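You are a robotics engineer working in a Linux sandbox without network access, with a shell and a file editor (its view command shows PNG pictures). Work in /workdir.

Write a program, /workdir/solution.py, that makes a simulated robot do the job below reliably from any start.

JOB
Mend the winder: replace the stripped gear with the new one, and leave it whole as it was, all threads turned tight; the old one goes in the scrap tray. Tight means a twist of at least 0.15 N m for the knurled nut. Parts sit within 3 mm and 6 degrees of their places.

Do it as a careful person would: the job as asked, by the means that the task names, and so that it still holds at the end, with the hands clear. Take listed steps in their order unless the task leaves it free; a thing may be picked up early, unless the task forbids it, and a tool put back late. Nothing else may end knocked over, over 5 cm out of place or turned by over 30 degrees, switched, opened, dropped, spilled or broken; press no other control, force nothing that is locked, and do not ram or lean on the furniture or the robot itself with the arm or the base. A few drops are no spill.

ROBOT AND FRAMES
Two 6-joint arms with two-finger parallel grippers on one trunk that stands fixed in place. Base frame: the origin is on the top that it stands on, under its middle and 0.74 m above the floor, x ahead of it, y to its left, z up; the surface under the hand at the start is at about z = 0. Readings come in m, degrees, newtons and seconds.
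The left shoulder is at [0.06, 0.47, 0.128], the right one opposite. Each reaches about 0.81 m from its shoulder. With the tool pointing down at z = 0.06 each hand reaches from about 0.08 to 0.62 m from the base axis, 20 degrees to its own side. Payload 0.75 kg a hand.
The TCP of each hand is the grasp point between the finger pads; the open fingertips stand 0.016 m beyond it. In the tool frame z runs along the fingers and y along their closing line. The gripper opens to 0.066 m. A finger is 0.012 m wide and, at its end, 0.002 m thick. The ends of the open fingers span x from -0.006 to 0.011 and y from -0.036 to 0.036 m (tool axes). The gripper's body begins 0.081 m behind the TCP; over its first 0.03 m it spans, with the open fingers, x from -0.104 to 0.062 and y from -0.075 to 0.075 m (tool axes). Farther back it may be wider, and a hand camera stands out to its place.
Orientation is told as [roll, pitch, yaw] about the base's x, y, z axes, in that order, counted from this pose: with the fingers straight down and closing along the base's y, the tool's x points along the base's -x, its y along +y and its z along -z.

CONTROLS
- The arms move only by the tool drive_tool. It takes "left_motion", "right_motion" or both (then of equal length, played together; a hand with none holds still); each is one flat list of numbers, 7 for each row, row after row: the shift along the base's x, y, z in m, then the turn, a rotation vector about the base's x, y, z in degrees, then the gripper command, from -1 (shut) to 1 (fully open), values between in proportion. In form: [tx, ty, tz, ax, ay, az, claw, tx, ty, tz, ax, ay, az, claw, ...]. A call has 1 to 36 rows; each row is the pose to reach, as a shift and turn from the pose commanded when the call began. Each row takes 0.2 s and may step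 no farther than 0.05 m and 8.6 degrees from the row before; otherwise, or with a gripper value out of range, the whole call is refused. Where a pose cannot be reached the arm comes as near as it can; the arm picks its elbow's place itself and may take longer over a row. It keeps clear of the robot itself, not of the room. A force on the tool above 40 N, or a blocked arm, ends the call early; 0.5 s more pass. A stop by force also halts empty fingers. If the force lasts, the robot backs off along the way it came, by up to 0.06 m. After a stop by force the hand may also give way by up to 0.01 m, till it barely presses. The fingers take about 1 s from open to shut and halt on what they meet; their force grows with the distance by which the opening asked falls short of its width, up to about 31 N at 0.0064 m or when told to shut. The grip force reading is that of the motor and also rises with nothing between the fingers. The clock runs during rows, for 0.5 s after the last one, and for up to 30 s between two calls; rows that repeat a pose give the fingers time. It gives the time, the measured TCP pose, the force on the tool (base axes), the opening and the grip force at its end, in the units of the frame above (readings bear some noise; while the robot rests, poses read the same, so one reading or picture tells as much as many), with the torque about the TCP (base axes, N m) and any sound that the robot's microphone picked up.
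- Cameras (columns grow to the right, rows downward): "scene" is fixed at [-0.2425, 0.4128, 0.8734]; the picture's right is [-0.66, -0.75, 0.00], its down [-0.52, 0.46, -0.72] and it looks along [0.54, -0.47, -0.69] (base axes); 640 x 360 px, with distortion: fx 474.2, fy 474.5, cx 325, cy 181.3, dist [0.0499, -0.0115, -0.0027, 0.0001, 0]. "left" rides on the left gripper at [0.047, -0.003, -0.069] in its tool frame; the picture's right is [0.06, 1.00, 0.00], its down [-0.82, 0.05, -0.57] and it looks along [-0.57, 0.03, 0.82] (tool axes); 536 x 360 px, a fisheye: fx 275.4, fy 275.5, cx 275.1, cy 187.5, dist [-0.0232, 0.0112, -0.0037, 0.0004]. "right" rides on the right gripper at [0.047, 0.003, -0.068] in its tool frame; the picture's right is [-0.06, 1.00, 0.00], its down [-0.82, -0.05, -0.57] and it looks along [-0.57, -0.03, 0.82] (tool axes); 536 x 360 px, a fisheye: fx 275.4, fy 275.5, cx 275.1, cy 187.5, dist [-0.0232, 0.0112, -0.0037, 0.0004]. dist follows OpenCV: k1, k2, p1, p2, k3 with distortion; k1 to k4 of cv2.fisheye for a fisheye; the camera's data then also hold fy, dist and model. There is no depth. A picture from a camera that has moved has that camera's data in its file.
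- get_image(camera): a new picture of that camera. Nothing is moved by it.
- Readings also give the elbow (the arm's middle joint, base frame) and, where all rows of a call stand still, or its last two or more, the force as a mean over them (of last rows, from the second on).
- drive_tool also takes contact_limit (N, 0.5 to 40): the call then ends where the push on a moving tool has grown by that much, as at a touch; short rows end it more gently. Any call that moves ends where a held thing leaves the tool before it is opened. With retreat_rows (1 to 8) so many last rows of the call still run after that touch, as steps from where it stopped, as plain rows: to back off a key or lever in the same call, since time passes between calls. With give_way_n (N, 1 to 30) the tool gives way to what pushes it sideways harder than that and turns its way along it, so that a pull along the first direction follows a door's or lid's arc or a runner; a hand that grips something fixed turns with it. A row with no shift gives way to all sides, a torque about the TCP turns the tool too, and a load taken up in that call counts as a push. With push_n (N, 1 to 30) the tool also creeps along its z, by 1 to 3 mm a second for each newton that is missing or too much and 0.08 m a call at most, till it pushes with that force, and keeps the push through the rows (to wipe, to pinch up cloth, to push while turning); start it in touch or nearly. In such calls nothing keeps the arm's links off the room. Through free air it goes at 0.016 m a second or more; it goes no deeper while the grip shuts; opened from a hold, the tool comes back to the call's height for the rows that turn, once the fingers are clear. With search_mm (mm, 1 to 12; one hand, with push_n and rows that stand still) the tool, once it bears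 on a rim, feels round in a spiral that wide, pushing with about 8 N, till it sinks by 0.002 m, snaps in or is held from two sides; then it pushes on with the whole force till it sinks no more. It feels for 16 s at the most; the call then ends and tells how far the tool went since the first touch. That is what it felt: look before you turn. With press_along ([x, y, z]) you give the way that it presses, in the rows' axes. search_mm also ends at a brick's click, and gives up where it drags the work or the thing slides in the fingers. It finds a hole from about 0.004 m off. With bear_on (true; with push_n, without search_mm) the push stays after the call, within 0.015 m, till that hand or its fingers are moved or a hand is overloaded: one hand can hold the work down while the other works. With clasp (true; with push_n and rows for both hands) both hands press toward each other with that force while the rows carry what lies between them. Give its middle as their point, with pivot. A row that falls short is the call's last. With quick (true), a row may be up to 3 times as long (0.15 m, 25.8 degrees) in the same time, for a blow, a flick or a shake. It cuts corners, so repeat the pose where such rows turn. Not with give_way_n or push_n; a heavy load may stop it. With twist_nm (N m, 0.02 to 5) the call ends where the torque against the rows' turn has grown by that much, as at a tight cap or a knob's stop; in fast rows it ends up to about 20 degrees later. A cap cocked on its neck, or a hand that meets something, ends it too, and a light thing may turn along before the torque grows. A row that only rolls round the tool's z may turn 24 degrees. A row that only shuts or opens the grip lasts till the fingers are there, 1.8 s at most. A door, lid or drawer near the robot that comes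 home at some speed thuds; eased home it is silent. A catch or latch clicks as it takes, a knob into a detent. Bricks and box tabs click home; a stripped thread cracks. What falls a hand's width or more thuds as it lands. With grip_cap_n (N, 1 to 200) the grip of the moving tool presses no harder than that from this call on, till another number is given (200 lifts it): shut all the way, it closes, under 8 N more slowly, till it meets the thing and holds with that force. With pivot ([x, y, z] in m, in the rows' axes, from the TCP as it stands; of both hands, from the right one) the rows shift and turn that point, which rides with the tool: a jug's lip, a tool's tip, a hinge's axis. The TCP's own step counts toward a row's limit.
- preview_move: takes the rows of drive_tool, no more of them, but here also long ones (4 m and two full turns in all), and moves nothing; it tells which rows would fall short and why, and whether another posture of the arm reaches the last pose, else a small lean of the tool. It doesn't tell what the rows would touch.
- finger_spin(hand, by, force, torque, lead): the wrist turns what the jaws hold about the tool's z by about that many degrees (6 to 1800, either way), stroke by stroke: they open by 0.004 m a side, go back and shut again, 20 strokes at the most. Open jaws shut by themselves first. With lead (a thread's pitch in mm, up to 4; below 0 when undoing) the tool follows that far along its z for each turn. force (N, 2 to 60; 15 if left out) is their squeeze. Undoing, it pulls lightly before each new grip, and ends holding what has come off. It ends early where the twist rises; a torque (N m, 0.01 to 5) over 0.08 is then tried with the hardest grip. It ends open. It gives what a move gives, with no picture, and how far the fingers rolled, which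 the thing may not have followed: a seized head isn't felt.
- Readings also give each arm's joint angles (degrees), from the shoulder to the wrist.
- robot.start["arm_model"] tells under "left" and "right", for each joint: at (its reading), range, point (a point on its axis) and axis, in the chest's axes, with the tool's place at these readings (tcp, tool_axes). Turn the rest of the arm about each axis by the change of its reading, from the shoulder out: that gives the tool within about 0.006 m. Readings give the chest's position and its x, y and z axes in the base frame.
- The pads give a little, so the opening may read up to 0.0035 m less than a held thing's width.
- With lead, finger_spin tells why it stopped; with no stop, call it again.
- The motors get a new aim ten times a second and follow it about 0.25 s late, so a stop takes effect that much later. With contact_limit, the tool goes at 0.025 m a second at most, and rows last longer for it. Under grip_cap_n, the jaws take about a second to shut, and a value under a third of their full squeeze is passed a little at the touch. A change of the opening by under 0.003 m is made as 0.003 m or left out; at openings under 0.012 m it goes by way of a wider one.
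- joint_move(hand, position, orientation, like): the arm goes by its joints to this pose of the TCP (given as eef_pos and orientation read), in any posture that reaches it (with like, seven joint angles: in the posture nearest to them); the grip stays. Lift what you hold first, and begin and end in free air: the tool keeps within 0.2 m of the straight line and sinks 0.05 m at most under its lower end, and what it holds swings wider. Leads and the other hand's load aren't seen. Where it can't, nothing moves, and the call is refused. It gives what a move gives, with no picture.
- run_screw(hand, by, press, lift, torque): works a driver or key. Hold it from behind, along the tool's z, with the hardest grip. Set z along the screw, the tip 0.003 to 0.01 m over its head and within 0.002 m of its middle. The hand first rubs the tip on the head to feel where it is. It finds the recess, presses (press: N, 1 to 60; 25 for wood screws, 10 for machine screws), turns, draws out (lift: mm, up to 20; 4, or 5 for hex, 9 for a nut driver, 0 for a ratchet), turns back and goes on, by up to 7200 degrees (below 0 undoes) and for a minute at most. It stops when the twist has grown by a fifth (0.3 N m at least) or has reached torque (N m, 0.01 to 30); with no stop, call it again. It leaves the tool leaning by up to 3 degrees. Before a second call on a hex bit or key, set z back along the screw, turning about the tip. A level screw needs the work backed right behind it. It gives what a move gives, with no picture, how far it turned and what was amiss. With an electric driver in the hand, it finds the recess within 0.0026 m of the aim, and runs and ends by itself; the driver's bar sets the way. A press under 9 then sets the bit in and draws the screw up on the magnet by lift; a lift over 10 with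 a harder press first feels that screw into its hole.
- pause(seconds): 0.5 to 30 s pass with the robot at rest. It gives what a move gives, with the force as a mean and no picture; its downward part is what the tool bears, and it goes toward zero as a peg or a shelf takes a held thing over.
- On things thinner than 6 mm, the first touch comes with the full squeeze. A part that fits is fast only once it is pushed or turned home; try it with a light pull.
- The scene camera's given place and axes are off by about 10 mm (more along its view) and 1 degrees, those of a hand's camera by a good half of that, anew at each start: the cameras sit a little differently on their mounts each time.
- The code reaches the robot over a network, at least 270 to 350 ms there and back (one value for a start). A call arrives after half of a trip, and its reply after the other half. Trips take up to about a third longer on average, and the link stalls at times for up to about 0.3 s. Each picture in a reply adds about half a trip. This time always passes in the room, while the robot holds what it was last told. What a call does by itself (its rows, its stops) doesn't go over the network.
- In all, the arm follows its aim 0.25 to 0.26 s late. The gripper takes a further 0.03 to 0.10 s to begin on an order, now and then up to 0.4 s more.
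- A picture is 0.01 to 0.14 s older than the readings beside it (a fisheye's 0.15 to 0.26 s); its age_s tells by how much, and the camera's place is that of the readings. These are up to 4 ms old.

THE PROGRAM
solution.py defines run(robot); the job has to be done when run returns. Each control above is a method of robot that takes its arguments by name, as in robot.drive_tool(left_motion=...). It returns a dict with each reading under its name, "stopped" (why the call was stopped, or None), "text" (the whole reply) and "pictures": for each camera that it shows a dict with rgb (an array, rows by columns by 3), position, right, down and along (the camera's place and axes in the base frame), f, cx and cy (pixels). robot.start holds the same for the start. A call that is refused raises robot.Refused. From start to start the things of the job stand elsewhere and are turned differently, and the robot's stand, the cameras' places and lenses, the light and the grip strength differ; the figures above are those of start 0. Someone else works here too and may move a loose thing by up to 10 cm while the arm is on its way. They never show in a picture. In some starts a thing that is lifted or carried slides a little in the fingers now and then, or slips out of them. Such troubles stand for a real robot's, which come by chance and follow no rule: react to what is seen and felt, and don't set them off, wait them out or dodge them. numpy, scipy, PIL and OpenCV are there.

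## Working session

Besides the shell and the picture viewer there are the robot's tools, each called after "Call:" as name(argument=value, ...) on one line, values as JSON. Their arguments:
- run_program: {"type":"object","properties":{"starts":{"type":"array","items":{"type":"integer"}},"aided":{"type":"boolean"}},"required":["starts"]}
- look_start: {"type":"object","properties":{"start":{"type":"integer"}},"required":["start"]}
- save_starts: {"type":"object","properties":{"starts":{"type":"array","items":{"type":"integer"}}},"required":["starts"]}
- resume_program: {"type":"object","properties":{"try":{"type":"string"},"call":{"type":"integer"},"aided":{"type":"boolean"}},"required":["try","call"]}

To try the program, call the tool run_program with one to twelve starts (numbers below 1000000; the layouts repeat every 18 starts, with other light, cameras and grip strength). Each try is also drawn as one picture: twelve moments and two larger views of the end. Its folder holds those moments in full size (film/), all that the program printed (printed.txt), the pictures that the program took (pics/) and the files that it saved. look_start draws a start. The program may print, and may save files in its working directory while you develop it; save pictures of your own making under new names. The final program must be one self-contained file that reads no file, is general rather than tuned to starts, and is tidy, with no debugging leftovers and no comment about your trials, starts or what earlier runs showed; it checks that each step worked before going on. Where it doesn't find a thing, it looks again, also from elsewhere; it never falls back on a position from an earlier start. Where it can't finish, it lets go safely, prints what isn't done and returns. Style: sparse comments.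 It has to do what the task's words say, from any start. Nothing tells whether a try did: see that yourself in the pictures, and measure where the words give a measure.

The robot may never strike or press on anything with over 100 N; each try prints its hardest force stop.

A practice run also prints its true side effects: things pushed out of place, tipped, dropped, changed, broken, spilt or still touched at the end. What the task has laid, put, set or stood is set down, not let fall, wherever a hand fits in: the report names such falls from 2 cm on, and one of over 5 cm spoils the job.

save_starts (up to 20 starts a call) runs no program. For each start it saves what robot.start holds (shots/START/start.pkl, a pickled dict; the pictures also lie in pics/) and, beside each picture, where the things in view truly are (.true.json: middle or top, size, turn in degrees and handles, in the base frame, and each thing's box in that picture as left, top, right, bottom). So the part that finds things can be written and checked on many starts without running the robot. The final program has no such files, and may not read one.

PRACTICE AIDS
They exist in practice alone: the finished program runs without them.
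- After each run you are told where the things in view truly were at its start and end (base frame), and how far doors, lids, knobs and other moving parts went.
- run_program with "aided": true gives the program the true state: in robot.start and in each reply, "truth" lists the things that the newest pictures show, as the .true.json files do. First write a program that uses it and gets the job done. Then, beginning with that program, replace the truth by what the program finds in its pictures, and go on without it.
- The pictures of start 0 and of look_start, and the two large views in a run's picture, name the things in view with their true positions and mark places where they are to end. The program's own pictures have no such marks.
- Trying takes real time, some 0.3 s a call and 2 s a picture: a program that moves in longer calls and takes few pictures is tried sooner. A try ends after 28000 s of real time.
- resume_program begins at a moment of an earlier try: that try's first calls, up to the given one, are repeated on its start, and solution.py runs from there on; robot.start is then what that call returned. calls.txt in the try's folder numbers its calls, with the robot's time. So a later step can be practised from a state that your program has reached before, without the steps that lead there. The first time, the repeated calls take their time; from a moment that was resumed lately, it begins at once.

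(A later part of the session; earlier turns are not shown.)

View /workdir/tmp/m0.png

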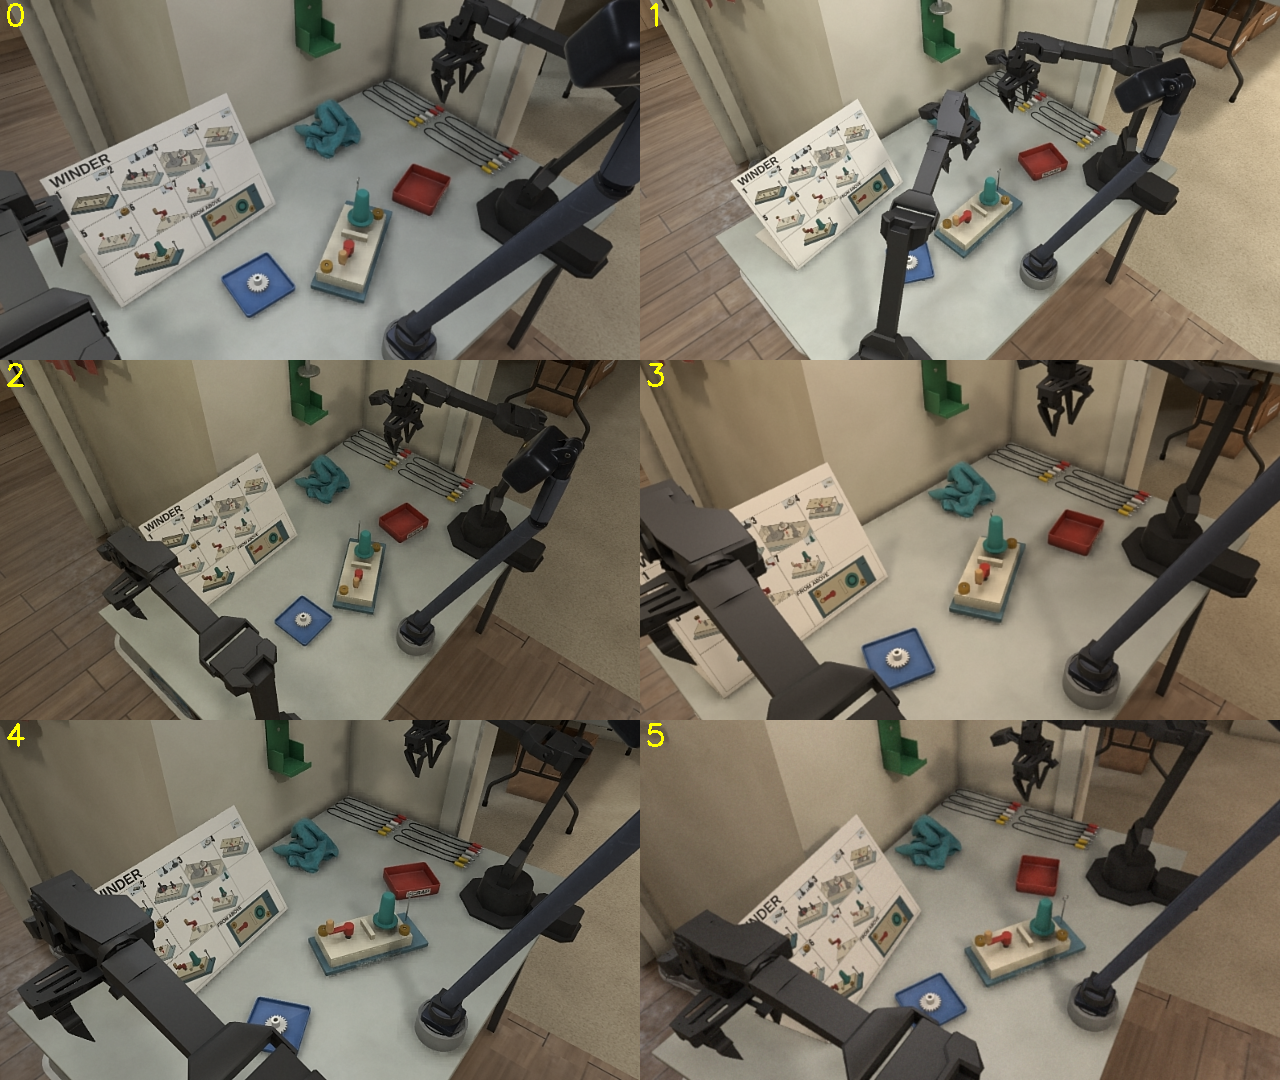

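View /workdir/tmp/m1.png

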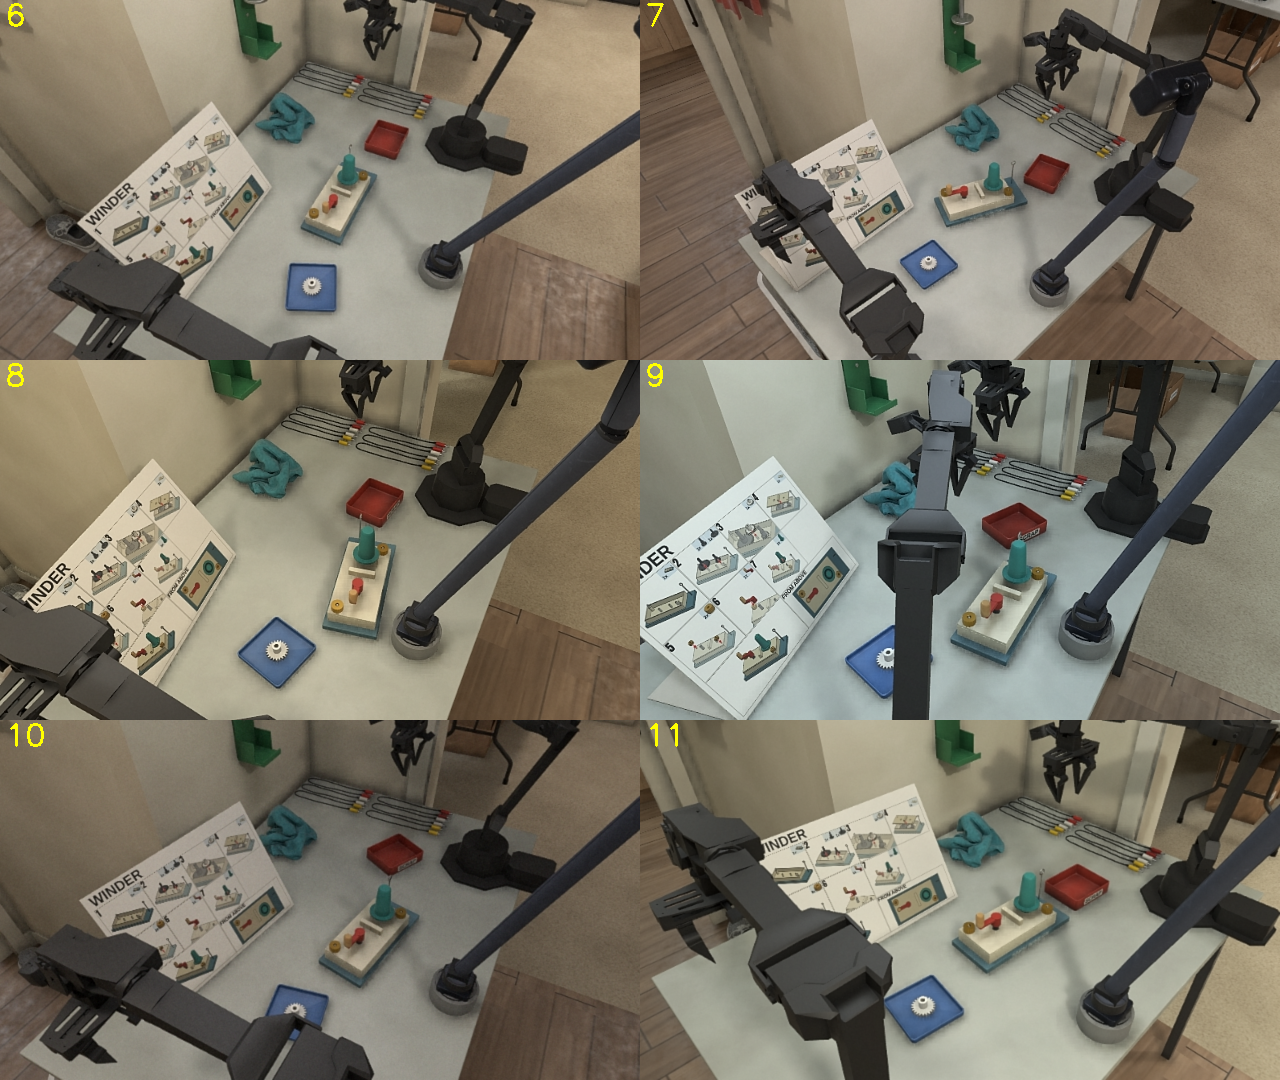

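View /workdir/tmp/m2.png

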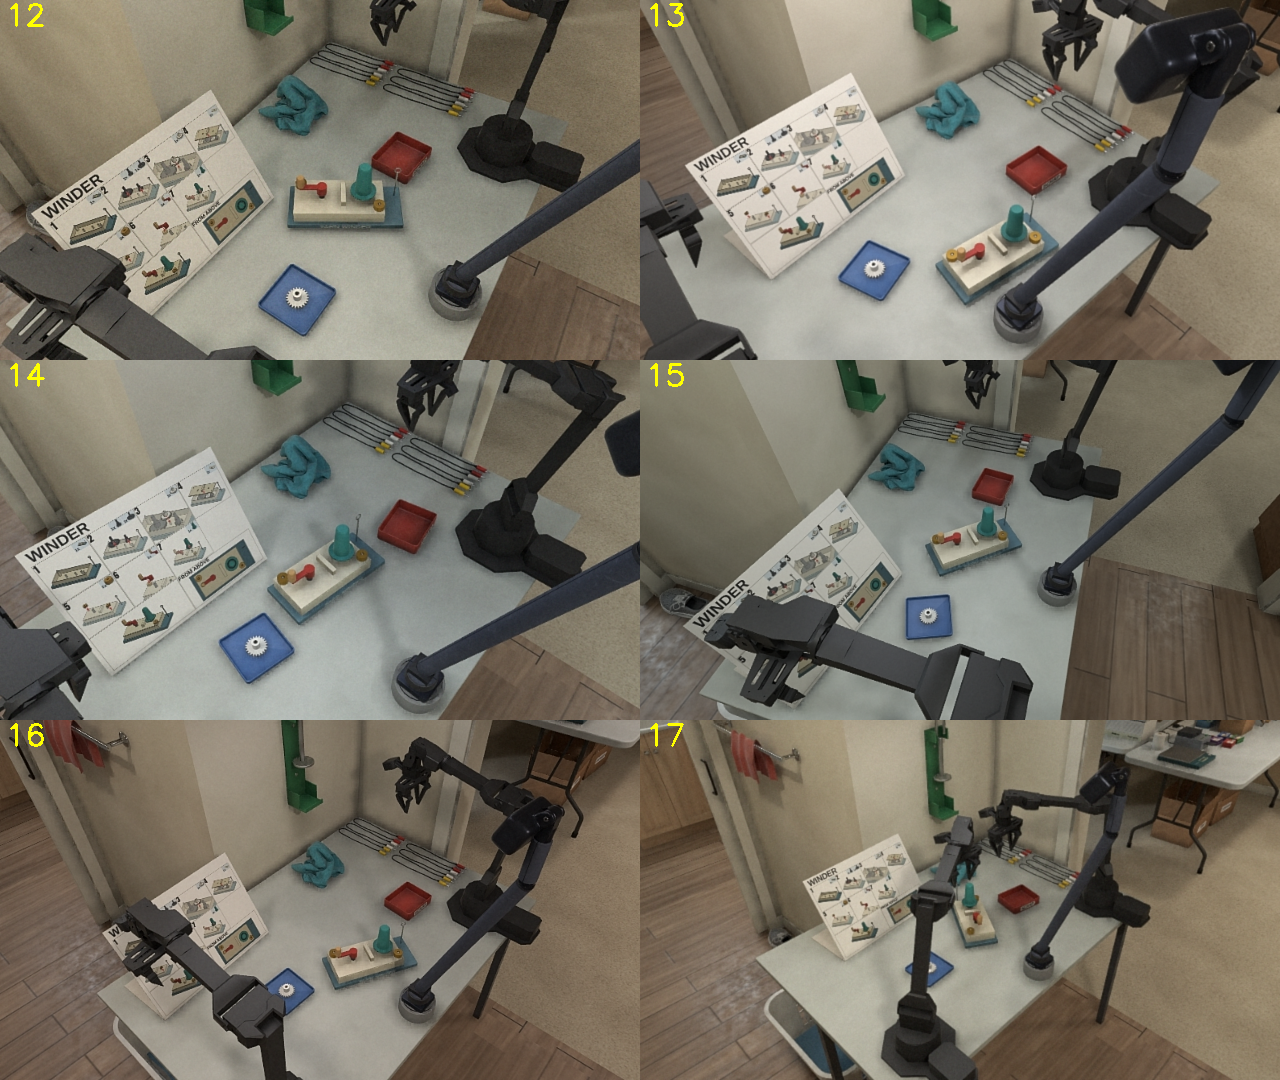

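```bash
cd /workdir; cat > solution.py <<'E'
import numpy as np, cv2, pickle
from scipy.spatial.transform import Rotation as Ro
R0=np.diag([-1.,1,-1])
def rot(o): return Ro.from_euler('xyz',o,degrees=True).as_matrix()@R0
class A:
    def __init__(s,robot,side):
        s.r=robot;s.side=side;s.last=robot.start
        s.p=np.array(s.last[side+'_eef_pos']);s.R=rot(s.last[side+'_orientation']);s.g=1
    def go(s,p,R,**k):
        d=np.array(p)-s.p; rv=Ro.from_matrix(R@s.R.T).as_rotvec(degrees=True)
        n=int(max(1,np.ceil(np.linalg.norm(d)/0.03),np.ceil(np.linalg.norm(rv)/8)))
        rows=[]
        for i in range(1,n+1): rows+=list(d*i/n)+list(rv*i/n)+[s.g]
        s.last=s.r.drive_tool(**{s.side+'_motion':[float(x) for x in rows]},**k)
        s.p=np.array(p);s.R=R
        print('cmd',p);print(s.last['text'],list(s.last['pictures']))
    def pic(s):
        r=s.r.get_image(camera=s.side); print(r['text'], list(r.keys()))
def run(robot):
    L=A(robot,'left');R=A(robot,'right')
    for y in (0.40,0.28,0.16):
        L.go([0.44,y,0.29],rot([0,-15,0]));L.pic()
    for y in (0.16,0.28,0.40):
        L.go([0.42,y,0.14],rot([0,-20,0]));L.pic()
    L.go([0.3,0.4,0.25],rot([0,0,0]))
    L.go([0.25,0.2,0.10],rot([0,0,0]));L.pic()
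    L.go([0.25,0.02,0.17],rot([0,0,0]));L.pic()
    L.go([0.25,0.3,0.25],rot([0,0,0]))
    R.go([0.27,-0.12,0.22],rot([0,0,0]));R.pic()
    R.go([0.33,-0.12,0.22],rot([0,25,0]));R.pic()
E
```

```text
(no output)
```

Call:
run_program(starts=[3], aided=true)

```text
start 3: the program ran to its end; ended at 30 s after 22 calls; force stops 0; side effects: none; picture: runs/003_start3/film.png
truly, at the start (base frame, m): yarn winder middle [0.333, -0.104, 0.058], turned -64.0 degrees; crank gear middle [0.309, -0.054, 0.048], turned -64.0 degrees; new gear middle [0.315, 0.205, 0.017], turned -113.0 degrees; gear cover middle [0.327, -0.09, 0.055], turned -64.0 degrees; knurled nut middle [0.318, 0.005, 0.056], turned -64.0 degrees; knurled nut middle [0.337, -0.188, 0.056], turned -64.0 degrees; winder crank middle [0.3, -0.034, 0.089], turned -64.0 degrees; winding cone middle [0.351, -0.141, 0.103], turned -64.0 degrees; scrap tray inside top [0.268, -0.376, 0.004], turned -78.0 degrees; scrap tray middle [0.268, -0.376, 0.018], turned -78.0 degrees; blue spares tray middle [0.315, 0.205, 0.007], turned -113.0 degrees; winder leaflet middle [0.6, 0.275, 0.133], turned -86.0 degrees; yellow plug middle [0.222, -0.553, 0.006], turned -130.0 degrees; yellow plug lead middle [0.354, -0.567, 0.002]; teal t-shirt middle [0.619, -0.312, 0.03], its own corners (two of the hem, then the upper outer ends) [[0.627, -0.351, 0.004], [0.572, -0.338, 0.001], [0.615, -0.25, 0.001], [0.685, -0.375, 0.001]], the middle of its top edge [0.661, -0.315, 0.003], 20% lying open
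truly, at the end (base frame, m): yarn winder middle [0.333, -0.104, 0.058], turned -64.0 degrees; crank gear middle [0.309, -0.054, 0.048], turned -64.0 degrees; new gear middle [0.315, 0.205, 0.017], turned -113.0 degrees; gear cover middle [0.327, -0.09, 0.055], turned -64.0 degrees; knurled nut middle [0.318, 0.005, 0.056], turned -64.0 degrees; knurled nut middle [0.337, -0.188, 0.056], turned -64.0 degrees; winder crank middle [0.3, -0.034, 0.089], turned -64.0 degrees; winding cone middle [0.351, -0.141, 0.103], turned -64.0 degrees; scrap tray inside top [0.268, -0.376, 0.004], turned -78.0 degrees; blue spares tray middle [0.315, 0.205, 0.007], turned -113.0 degrees; scrap tray middle [0.268, -0.376, 0.018], turned -78.0 degrees; winder leaflet middle [0.6, 0.275, 0.133], turned -86.0 degrees; teal t-shirt middle [0.619, -0.312, 0.03], its own corners (two of the hem, then the upper outer ends) [[0.627, -0.351, 0.004], [0.572, -0.338, 0.001], [0.615, -0.25, 0.001], [0.685, -0.375, 0.001]], the middle of its top edge [0.661, -0.315, 0.003], 20% lying open
0.25, 0.3, 0.25]
clock: 24.5
left_eef_pos: [0.2514, 0.2977, 0.2501]
left_orientation: [0.5, -0.4, 0.0]
left_wrist_force: [0.7, -0.8, 0.5]
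left_ft_torque: [0.01, -0.02, 0.04]
left_finger_gap: 0.066
left_grasp_force: 0.1
left_joint angles: [42.5, -19.0, 0.0, 105.4, -0.6, 93.7, 42.4]
left_elbow: [0.0289, 0.498, 0.4309]
right_eef_pos: [0.3003, -0.2919, 0.345]
right_orientation: [-0.7, 0.8, 0.3]
right_wrist_force: [0.1, 0.5, -0.5]
right_ft_torque: [0.01, 0.02, -0.03]
right_finger_gap: 0.066
right_grasp_force: 0.0
right_joint angles: [36.6, -6.6, 0.0, 74.8, 0.0, 113.0, 36.3]
right_elbow: [0.0801, -0.4549, 0.4331]
left joints allow a turn about the tool's z of: [210.0, -130.0]
chest position: [-0.0001, -0.0001, 0.1279]
chest axes: [[1.0, 0.0, 0.0], [0.0, 1.0, 0.0], [0.0, 0.0, 1.0]] []
cmd [0.27, -0.12, 0.22]
clock: 26.9
left_eef_pos: [0.2505, 0.2982, 0.2498]
left_orientation: [0.6, -0.3, -0.1]
left_wrist_force: [0.9, -1.2, 0.6]
left_ft_torque: [-0.01, -0.02, 0.05]
left_finger_gap: 0.066
left_grasp_force: 0.0
left_joint angles: [42.5, -19.2, 0.0, 105.6, -0.6, 93.8, 42.4]
left_elbow: [0.0291, 0.499, 0.431]
right_eef_pos: [0.2677, -0.1241, 0.2167]
right_orientation: [-0.7, 0.2, 0.1]
right_wrist_force: [-0.9, -1.9, -1.6]
right_ft_torque: [0.01, 0.04, 0.03]
right_finger_gap: 0.066
right_grasp_force: 0.0
right_joint angles: [59.1, 9.1, 0.0, 80.7, -0.1, 91.0, 59.0]
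right_elbow: [0.114, -0.3788, 0.4149]
right joints allow a turn about the tool's z of: [110.0, -230.0]
chest position: [-0.0001, -0.0001, 0.1279]
chest axes: [[1.0, 0.0, 0.0], [0.0, 1.0, 0.0], [0.0, 0.0, 1.0]] []
taken ['stopped', 'text', 'taken', 'truth', 'pictures']
cmd [0.33, -0.12, 0.22]
clock: 29.1
left_eef_pos: [0.2504, 0.2984, 0.2497]
left_orientation: [0.6, -0.2, -0.1]
left_wrist_force: [0.8, -1.5, 0.7]
left_ft_torque: [0.0, -0.03, 0.03]
left_finger_gap: 0.066
left_grasp_force: 0.1
left_joint angles: [42.5, -19.2, 0.0, 105.7, -0.6, 93.8, 42.4]
left_elbow: [0.0291, 0.499, 0.431]
right_eef_pos: [0.3281, -0.122, 0.2158]
right_orientation: [-0.8, 24.7, -1.0]
right_wrist_force: [-2.8, -2.3, -1.8]
right_ft_torque: [-0.03, -0.01, -0.02]
right_finger_gap: 0.066
right_grasp_force: 0.1
right_joint angles: [44.8, 29.1, 0.0, 54.0, 18.6, 114.1, 50.7]
right_elbow: [0.201, -0.3299, 0.361]
right joints allow a turn about the tool's z of: [120.0, -220.0]
chest position: [-0.0001, -0.0001, 0.1279]
chest axes: [[1.0, 0.0, 0.0], [0.0, 1.0, 0.0], [0.0, 0.0, 1.0]] []
taken ['stopped', 'text', 'taken', 'truth', 'pictures']
```

```bash
cd /workdir; ls runs/003_start3 runs/003_start3/pics; cat runs/003_start3/calls.txt | cut -c1-150; cat > tmp/mont.py <<'E'
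import sys,cv2,numpy as np
# usage: mont.py out cols scale [rot] files...
out=sys.argv[1];cols=int(sys.argv[2]);sc=float(sys.argv[3]);fs=sys.argv[4:]
rot=False
if fs[0]=='rot': rot=True;fs=fs[1:]
ims=[]
for f in fs:
    im=cv2.imread(f)
    if rot: im=im[::-1,::-1]
    im=cv2.resize(im,None,fx=sc,fy=sc,interpolation=cv2.INTER_CUBIC if sc>1 else cv2.INTER_AREA)
    cv2.putText(im,f.split('/')[-1][:-4],(3,14),0,0.5,(0,255,255),1)
    ims.append(im)
h=max(i.shape[0] for i in ims);w=max(i.shape[1] for i in ims)
ims=[cv2.copyMakeBorder(i,0,h-i.shape[0],0,w-i.shape[1],0) for i in ims]
while len(ims)%cols: ims.append(np.zeros_like(ims[0]))
cv2.imwrite(out,np.vstack([np.hstack(ims[i:i+cols]) for i in range(0,len(ims),cols)]))
E
python3 tmp/mont.py tmp/a.png 2 1.6 rot $(ls runs/003_start3/pics/*left.png | grep -v 000_ | head -6);python3 tmp/mont.py tmp/b.png 2 1.6 $(ls runs/003_start3/pics/*.png | grep -v 000_ | tail -4)
```

```text
runs/003_start3:
calls.txt
film
film.png
pics
printed.txt
solution.py

runs/003_start3/pics:
000_left.json
000_left.png
000_right.json
000_right.png
000_scene.json
000_scene.png
002_left.json
002_left.png
004_left.json
004_left.png
007_left.json
007_left.png
009_left.json
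009_left.png
011_left.json
011_left.png
014_left.json
014_left.png
018_left.json
018_left.png
020_left.json
020_left.png
024_right.json
024_right.png
026_right.json
026_right.png
1 1.9 s drive_tool
2 2.2 s get_image
3 4.0 s drive_tool
4 4.3 s get_image
5 6.3 s drive_tool
6 6.7 s get_image
7 8.9 s drive_tool
8 9.2 s get_image
9 11.2 s drive_tool
10 11.5 s get_image
11 13.3 s drive_tool
12 13.6 s get_image
13 15.8 s drive_tool
14 18.5 s drive_tool
15 18.8 s get_image
16 21.2 s drive_tool
17 21.5 s get_image
18 24.5 s drive_tool
19 26.9 s drive_tool
20 27.3 s get_image
21 29.1 s drive_tool
22 29.4 s get_image
```

View /workdir/tmp/a.png

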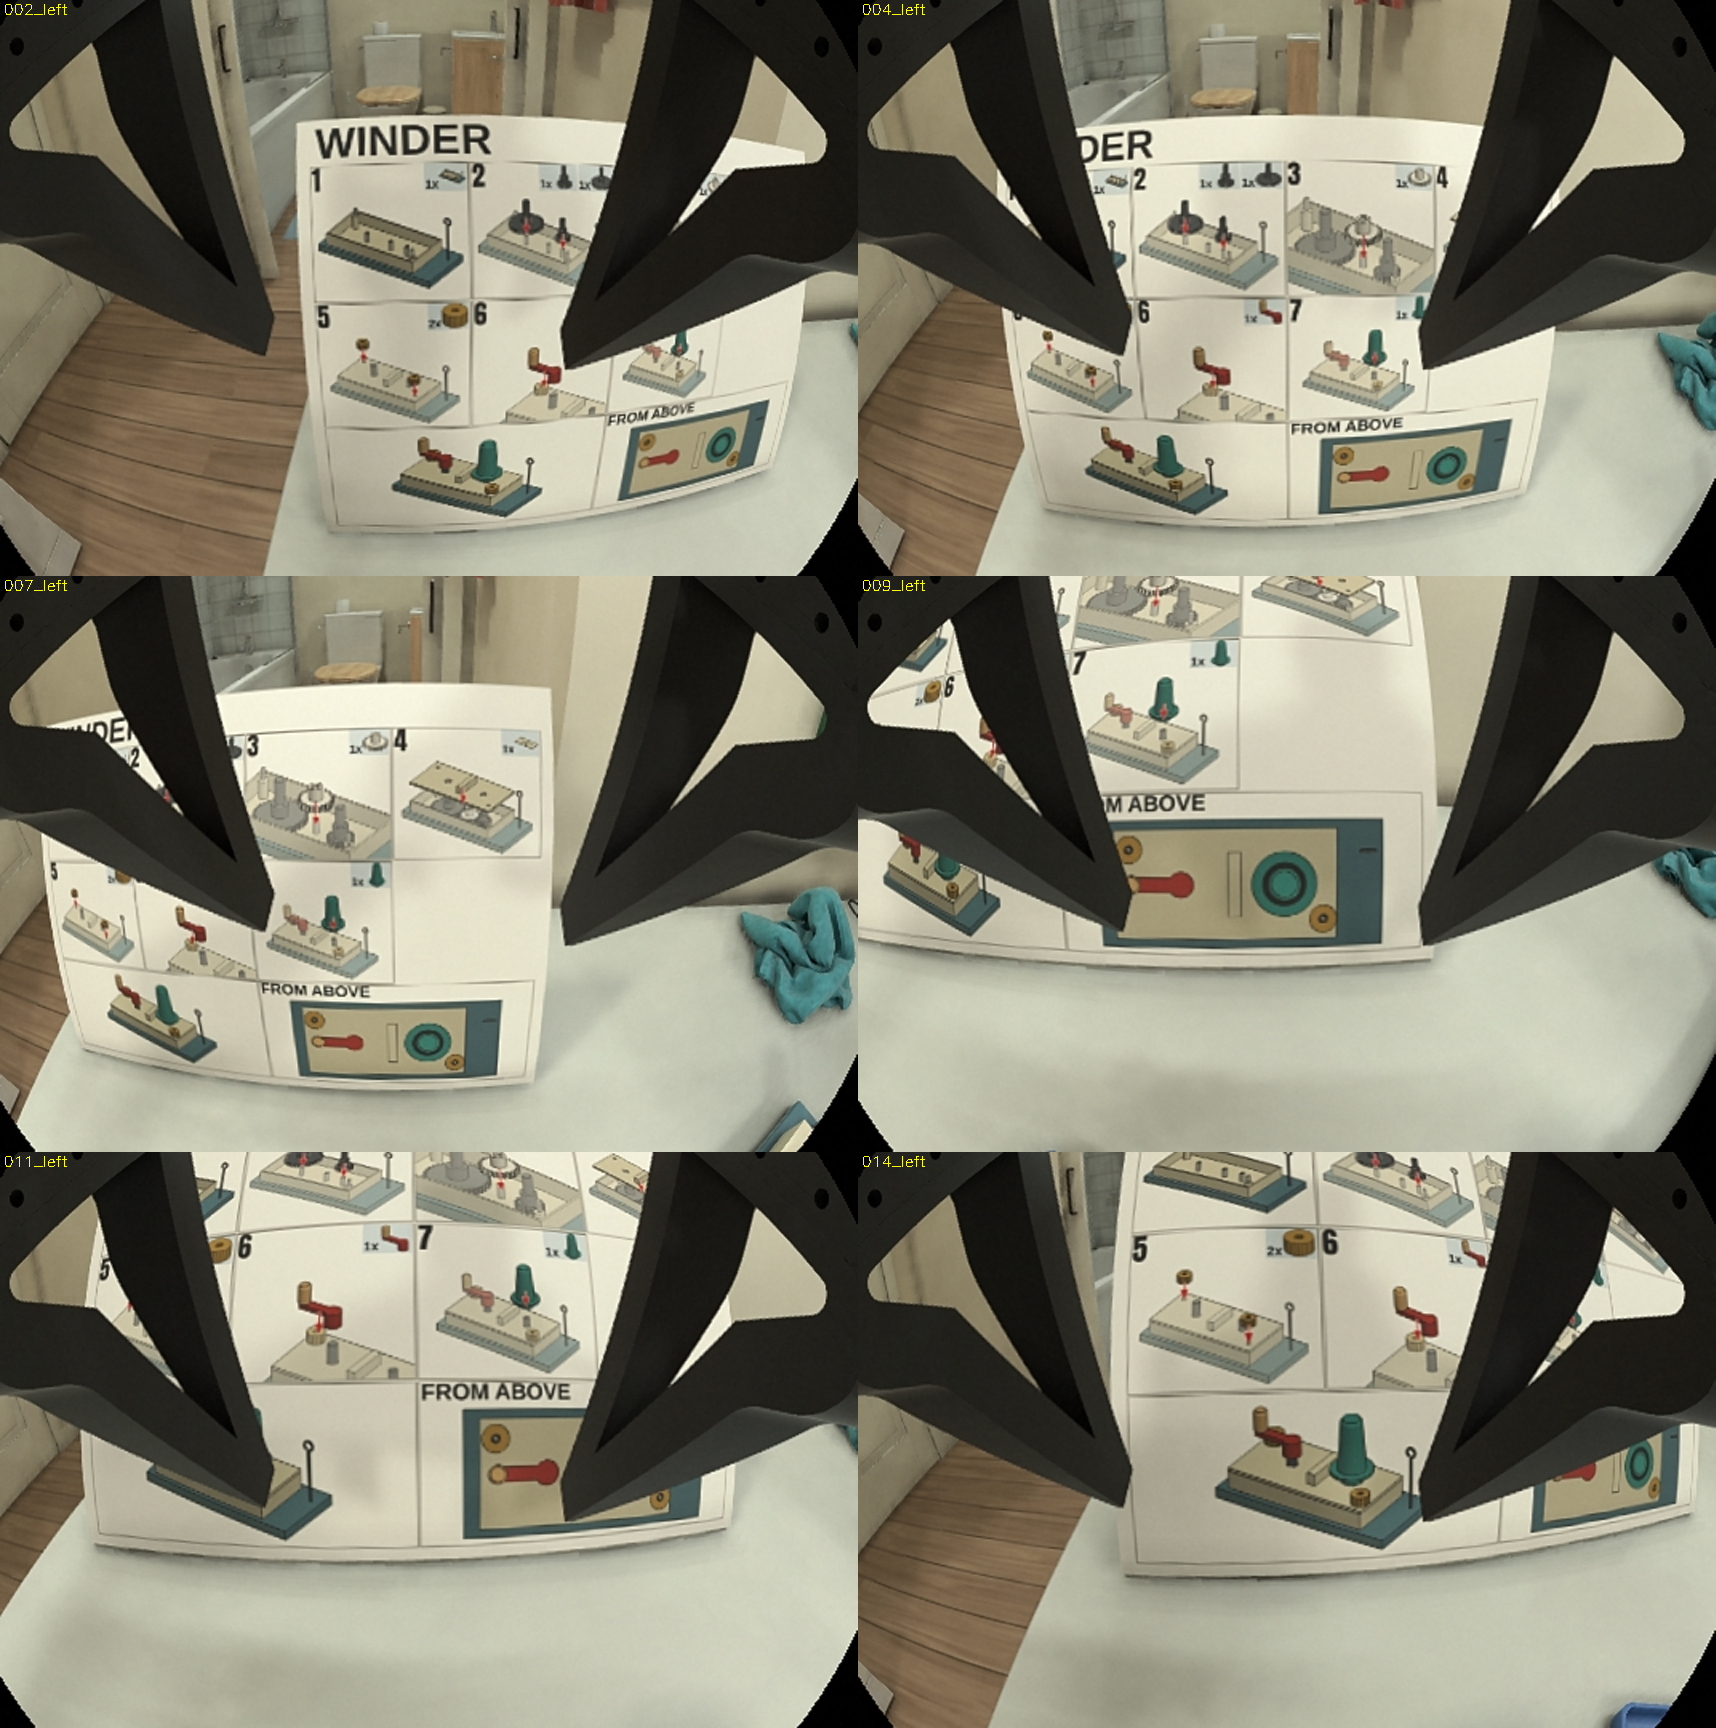

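View /workdir/tmp/b.png

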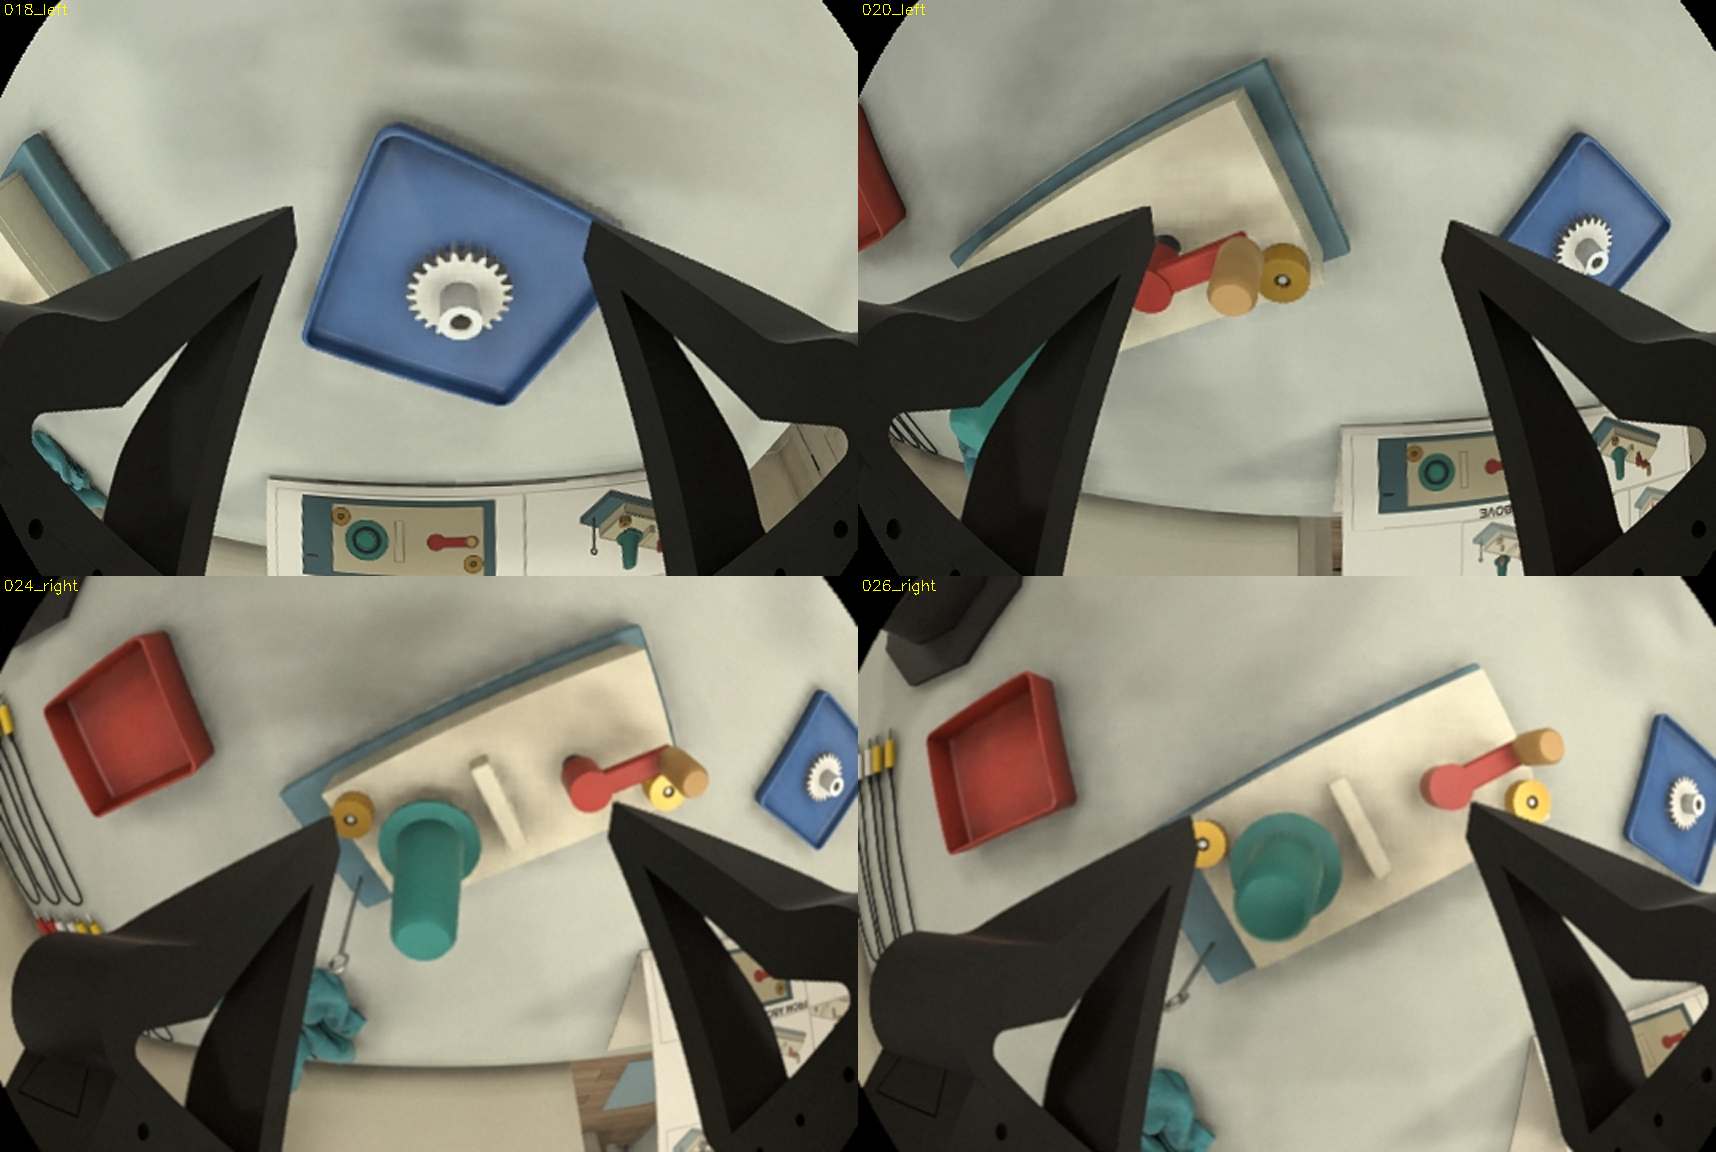

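```bash
cd /workdir; mkdir -p src; cat > src/explore1.py <<'E'
import numpy as np, cv2, pickle
from scipy.spatial.transform import Rotation as Ro
R0=np.diag([-1.,1,-1])
def rot(o): return Ro.from_euler('xyz',o,degrees=True).as_matrix()@R0
def rz(a): return Ro.from_euler('z',a,degrees=True).as_matrix()
LOG=[]
class A:
    def __init__(s,robot,side):
        s.r=robot;s.side=side;s.last=robot.start
        s.p=np.array(s.last[side+'_eef_pos']);s.R=rot(s.last[side+'_orientation']);s.g=1
    def go(s,p,R,**k):
        d=np.array(p)-s.p; rv=Ro.from_matrix(R@s.R.T).as_rotvec(degrees=True)
        n=int(max(1,np.ceil(np.linalg.norm(d)/0.03),np.ceil(np.linalg.norm(rv)/8)))
        rows=[]
        for i in range(1,n+1): rows+=list(d*i/n)+list(rv*i/n)+[s.g]
        rows+=rows[-7:]*4
        s.last=s.r.drive_tool(**{s.side+'_motion':[float(x) for x in rows]},**k)
        s.p=np.array(p);s.R=R
        if s.last['stopped']: print(s.last['text'])
    def pic(s):
        r=s.r.get_image(camera=s.side); LOG.append(dict(side=s.side,read=s.last,pic=r['pictures'][s.side],truth=r.get('truth'),cmd=(s.p,s.R)))
def run(robot):
    L=A(robot,'left');R=A(robot,'right')
    W=[t for t in robot.start['truth'] if t['name']=='yarn winder'][0]
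    c=np.array(W['centre']);c[2]=0
    print(robot.start['truth'])
    L.go([0.25,0.35,0.27],rot([0,0,0]))
    R.go([0.25,-0.2,0.27],rot([0,0,0]))
    for dx,dy,z,o in [(0,0,.22,(0,0,0)),(0,0,.19,(0,0,0)),(.04,-.06,.2,(0,15,0)),(.04,.04,.2,(0,15,0)),(-.04,.06,.17,(0,0,0)),(-.06,.04,.12,(0,0,0)),(-.08,-.04,.12,(0,0,0)),(-.08,-.04,.2,(0,0,0)),
                      (0,-.04,.2,(0,0,45)),(0,-.06,.2,(0,0,90)),(0,0,.2,(0,0,90)),(0,0.05,.17,(0,0,90)),(0.05,-.04,.2,(0,0,135)),(0.06,0,.2,(0,0,170)),(0.08,0,.13,(0,0,170)),(0.06,0,.2,(0,0,170)),(0,-.04,.22,(0,0,60)),(0,0.0,.22,(0,0,-30)),(0,0.05,.2,(0,0,-70))]:
        R.go(c+[dx,dy,z],rot(o));R.pic()
    R.go([0.25,-0.35,0.27],rot([0,0,0]))
    for g in (0.5,0,-0.4,-0.8,-1,1):
        R.g=g;R.go(R.p,R.R);R.pic()
    pickle.dump(dict(start=robot.start,log=LOG),open('log.pkl','wb'))
E
cp src/explore1.py solution.py
```

```text
(no output)
```

Call:
run_program(starts=[10], aided=true)

```text
start 10: the program ran to its end; ended at 85 s after 53 calls; force stops 0; side effects: none; picture: runs/004_start10/film.png
truly, at the start (base frame, m): yarn winder middle [0.223, -0.065, 0.058], turned -100.0 degrees; crank gear middle [0.232, -0.01, 0.048], turned -100.0 degrees; new gear middle [0.284, 0.201, 0.017], turned -78.0 degrees; gear cover middle [0.225, -0.05, 0.055], turned -100.0 degrees; knurled nut middle [0.273, 0.033, 0.056], turned -100.0 degrees; knurled nut middle [0.177, -0.135, 0.056], turned -100.0 degrees; winder crank middle [0.236, 0.012, 0.089], turned -100.0 degrees; winding cone middle [0.216, -0.105, 0.103], turned -100.0 degrees; scrap tray inside top [0.288, -0.386, 0.004], turned -117.0 degrees; scrap tray middle [0.288, -0.386, 0.018], turned -117.0 degrees; yellow plug middle [0.222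, -0.553, 0.006], turned -130.0 degrees; yellow plug lead middle [0.354, -0.567, 0.002]; yellow plug middle [0.222, -0.581, 0.006], turned 109.0 degrees; white plug middle [0.222, -0.601, 0.006], turned 129.0 degrees; white plug lead middle [0.354, -0.615, 0.002]; white plug middle [0.222, -0.629, 0.006], turned 104.0 degrees
truly, at the end (base frame, m): yarn winder middle [0.223, -0.065, 0.058], turned -100.0 degrees; new gear middle [0.284, 0.201, 0.017], turned -78.0 degrees; gear cover middle [0.225, -0.05, 0.055], turned -100.0 degrees; knurled nut middle [0.273, 0.033, 0.056], turned -100.0 degrees; knurled nut middle [0.177, -0.135, 0.056], turned -100.0 degrees; winder crank middle [0.236, 0.012, 0.089], turned -100.0 degrees; winding cone middle [0.216, -0.105, 0.103], turned -100.0 degrees; scrap tray inside top [0.288, -0.386, 0.004], turned -117.0 degrees; scrap tray middle [0.288, -0.386, 0.018], turned -117.0 degrees; blue spares tray middle [0.284, 0.201, 0.007], turned -78.0 degrees; yellow plug middle [0.222, -0.553, 0.006], turned -130.0 degrees; yellow plug middle [0.222, -0.581, 0.006], turned 109.0 degrees; yellow plug lead middle [0.354, -0.567, 0.002]; white plug middle [0.222, -0.601, 0.006], turned 129.0 degrees; white plug middle [0.222, -0.629, 0.006], turned 104.0 degrees; white plug lead middle [0.354, -0.615, 0.002]
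[{'name': 'yarn winder', 'centre': [0.223, -0.065, 0.058], 'size': [0.27, 0.12, 0.117], 'yaw': -100.0, 'tilt': 0, 'foot_top_z': [0.0, 0.117]}, {'name': 'crank gear', 'centre': [0.232, -0.01, 0.048], 'size': [0.075, 0.075, 0.06], 'yaw': -100.0, 'tilt': 0, 'foot_top_z': [0.018, 0.078]}, {'name': 'new gear', 'centre': [0.284, 0.201, 0.017], 'size': [0.047, 0.047, 0.025], 'yaw': -78.0, 'tilt': 0, 'foot_top_z': [0.004, 0.029]}, {'name': 'gear cover', 'centre': [0.225, -0.05, 0.055], 'size': [0.21, 0.103, 0.022], 'yaw': -100.0, 'tilt': 0, 'foot_top_z': [0.044, 0.066]}, {'name': 'knurled nut', 'centre': [0.273, 0.033, 0.056], 'size': [0.026, 0.026, 0.014], 'yaw': -100.0, 'tilt': 0, 'foot_top_z': [0.049, 0.063]}, {'name': 'knurled nut', 'centre': [0.177, -0.135, 0.056], 'size': [0.026, 0.026, 0.014], 'yaw': -100.0, 'tilt': 0, 'foot_top_z': [0.049, 0.063]}, {'name': 'winder crank', 'centre': [0.236, 0.012, 0.089], 'size': [0.069, 0.024, 0.051], 'yaw': -100.0, 'tilt': 0, 'foot_top_z': [0.064, 0.115]}, {'name': 'winding cone', 'centre': [0.216, -0.105, 0.103], 'size': [0.06, 0.06, 0.094], 'yaw': -100.0, 'tilt': 0, 'foot_top_z': [0.056, 0.15]}, {'name': 'scrap tray inside', 'top': [0.288, -0.386, 0.004], 'size': [0.122, 0.102], 'yaw': -117.0}, {'name': 'scrap tray', 'centre': [0.288, -0.386, 0.018], 'size': [0.13, 0.11, 0.035], 'yaw': -117.0, 'tilt': 0, 'foot_top_z': [0.0, 0.035]}, {'name': 'yellow plug', 'centre': [0.222, -0.553, 0.006], 'size': [0.012, 0.012, 0.052], 'yaw': -130.0, 'tilt': 90, 'foot_top_z': [0.0, 0.012]}, {'name': 'yellow plug lead', 'centre': [0.354, -0.567, 0.002], 'corners': [[0.451, -0.58, 0.002], [0.45, -0.555, 0.002], [0.246, -0.553, 0.006], [0.246, -0.581, 0.006]], 'top_z': 0.006}, {'name': 'yellow plug', 'centre': [0.222, -0.581, 0.006], 'size': [0.012, 0.012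, 0.052], 'yaw': 109.0, 'tilt': 90, 'foot_top_z': [0.0, 0.012]}, {'name': 'white plug', 'centre': [0.222, -0.601, 0.006], 'size': [0.012, 0.012, 0.052], 'yaw': 129.0, 'tilt': 90, 'foot_top_z': [0.0, 0.012]}, {'name': 'white plug lead', 'centre': [0.354, -0.615, 0.002], 'corners': [[0.451, -0.628, 0.002], [0.45, -0.603, 0.002], [0.246, -0.601, 0.006], [0.246, -0.629, 0.006]], 'top_z': 0.006}, {'name': 'white plug', 'centre': [0.222, -0.629, 0.006], 'size': [0.012, 0.012, 0.052], 'yaw': 104.0, 'tilt': 90, 'foot_top_z': [0.0, 0.012]}]
```

```bash
cd /workdir; ls runs/004_start10; python3 tmp/mont.py tmp/a.png 3 1.0 $(ls runs/004_start10/pics/*right.png | grep -v 000_ | sed -n '2p;3p;5p;6p;7p;10p;12p;15p;19p;21p;23p;24p')
```

```text
calls.txt
film
film.png
log.pkl
pics
printed.txt
solution.py
```

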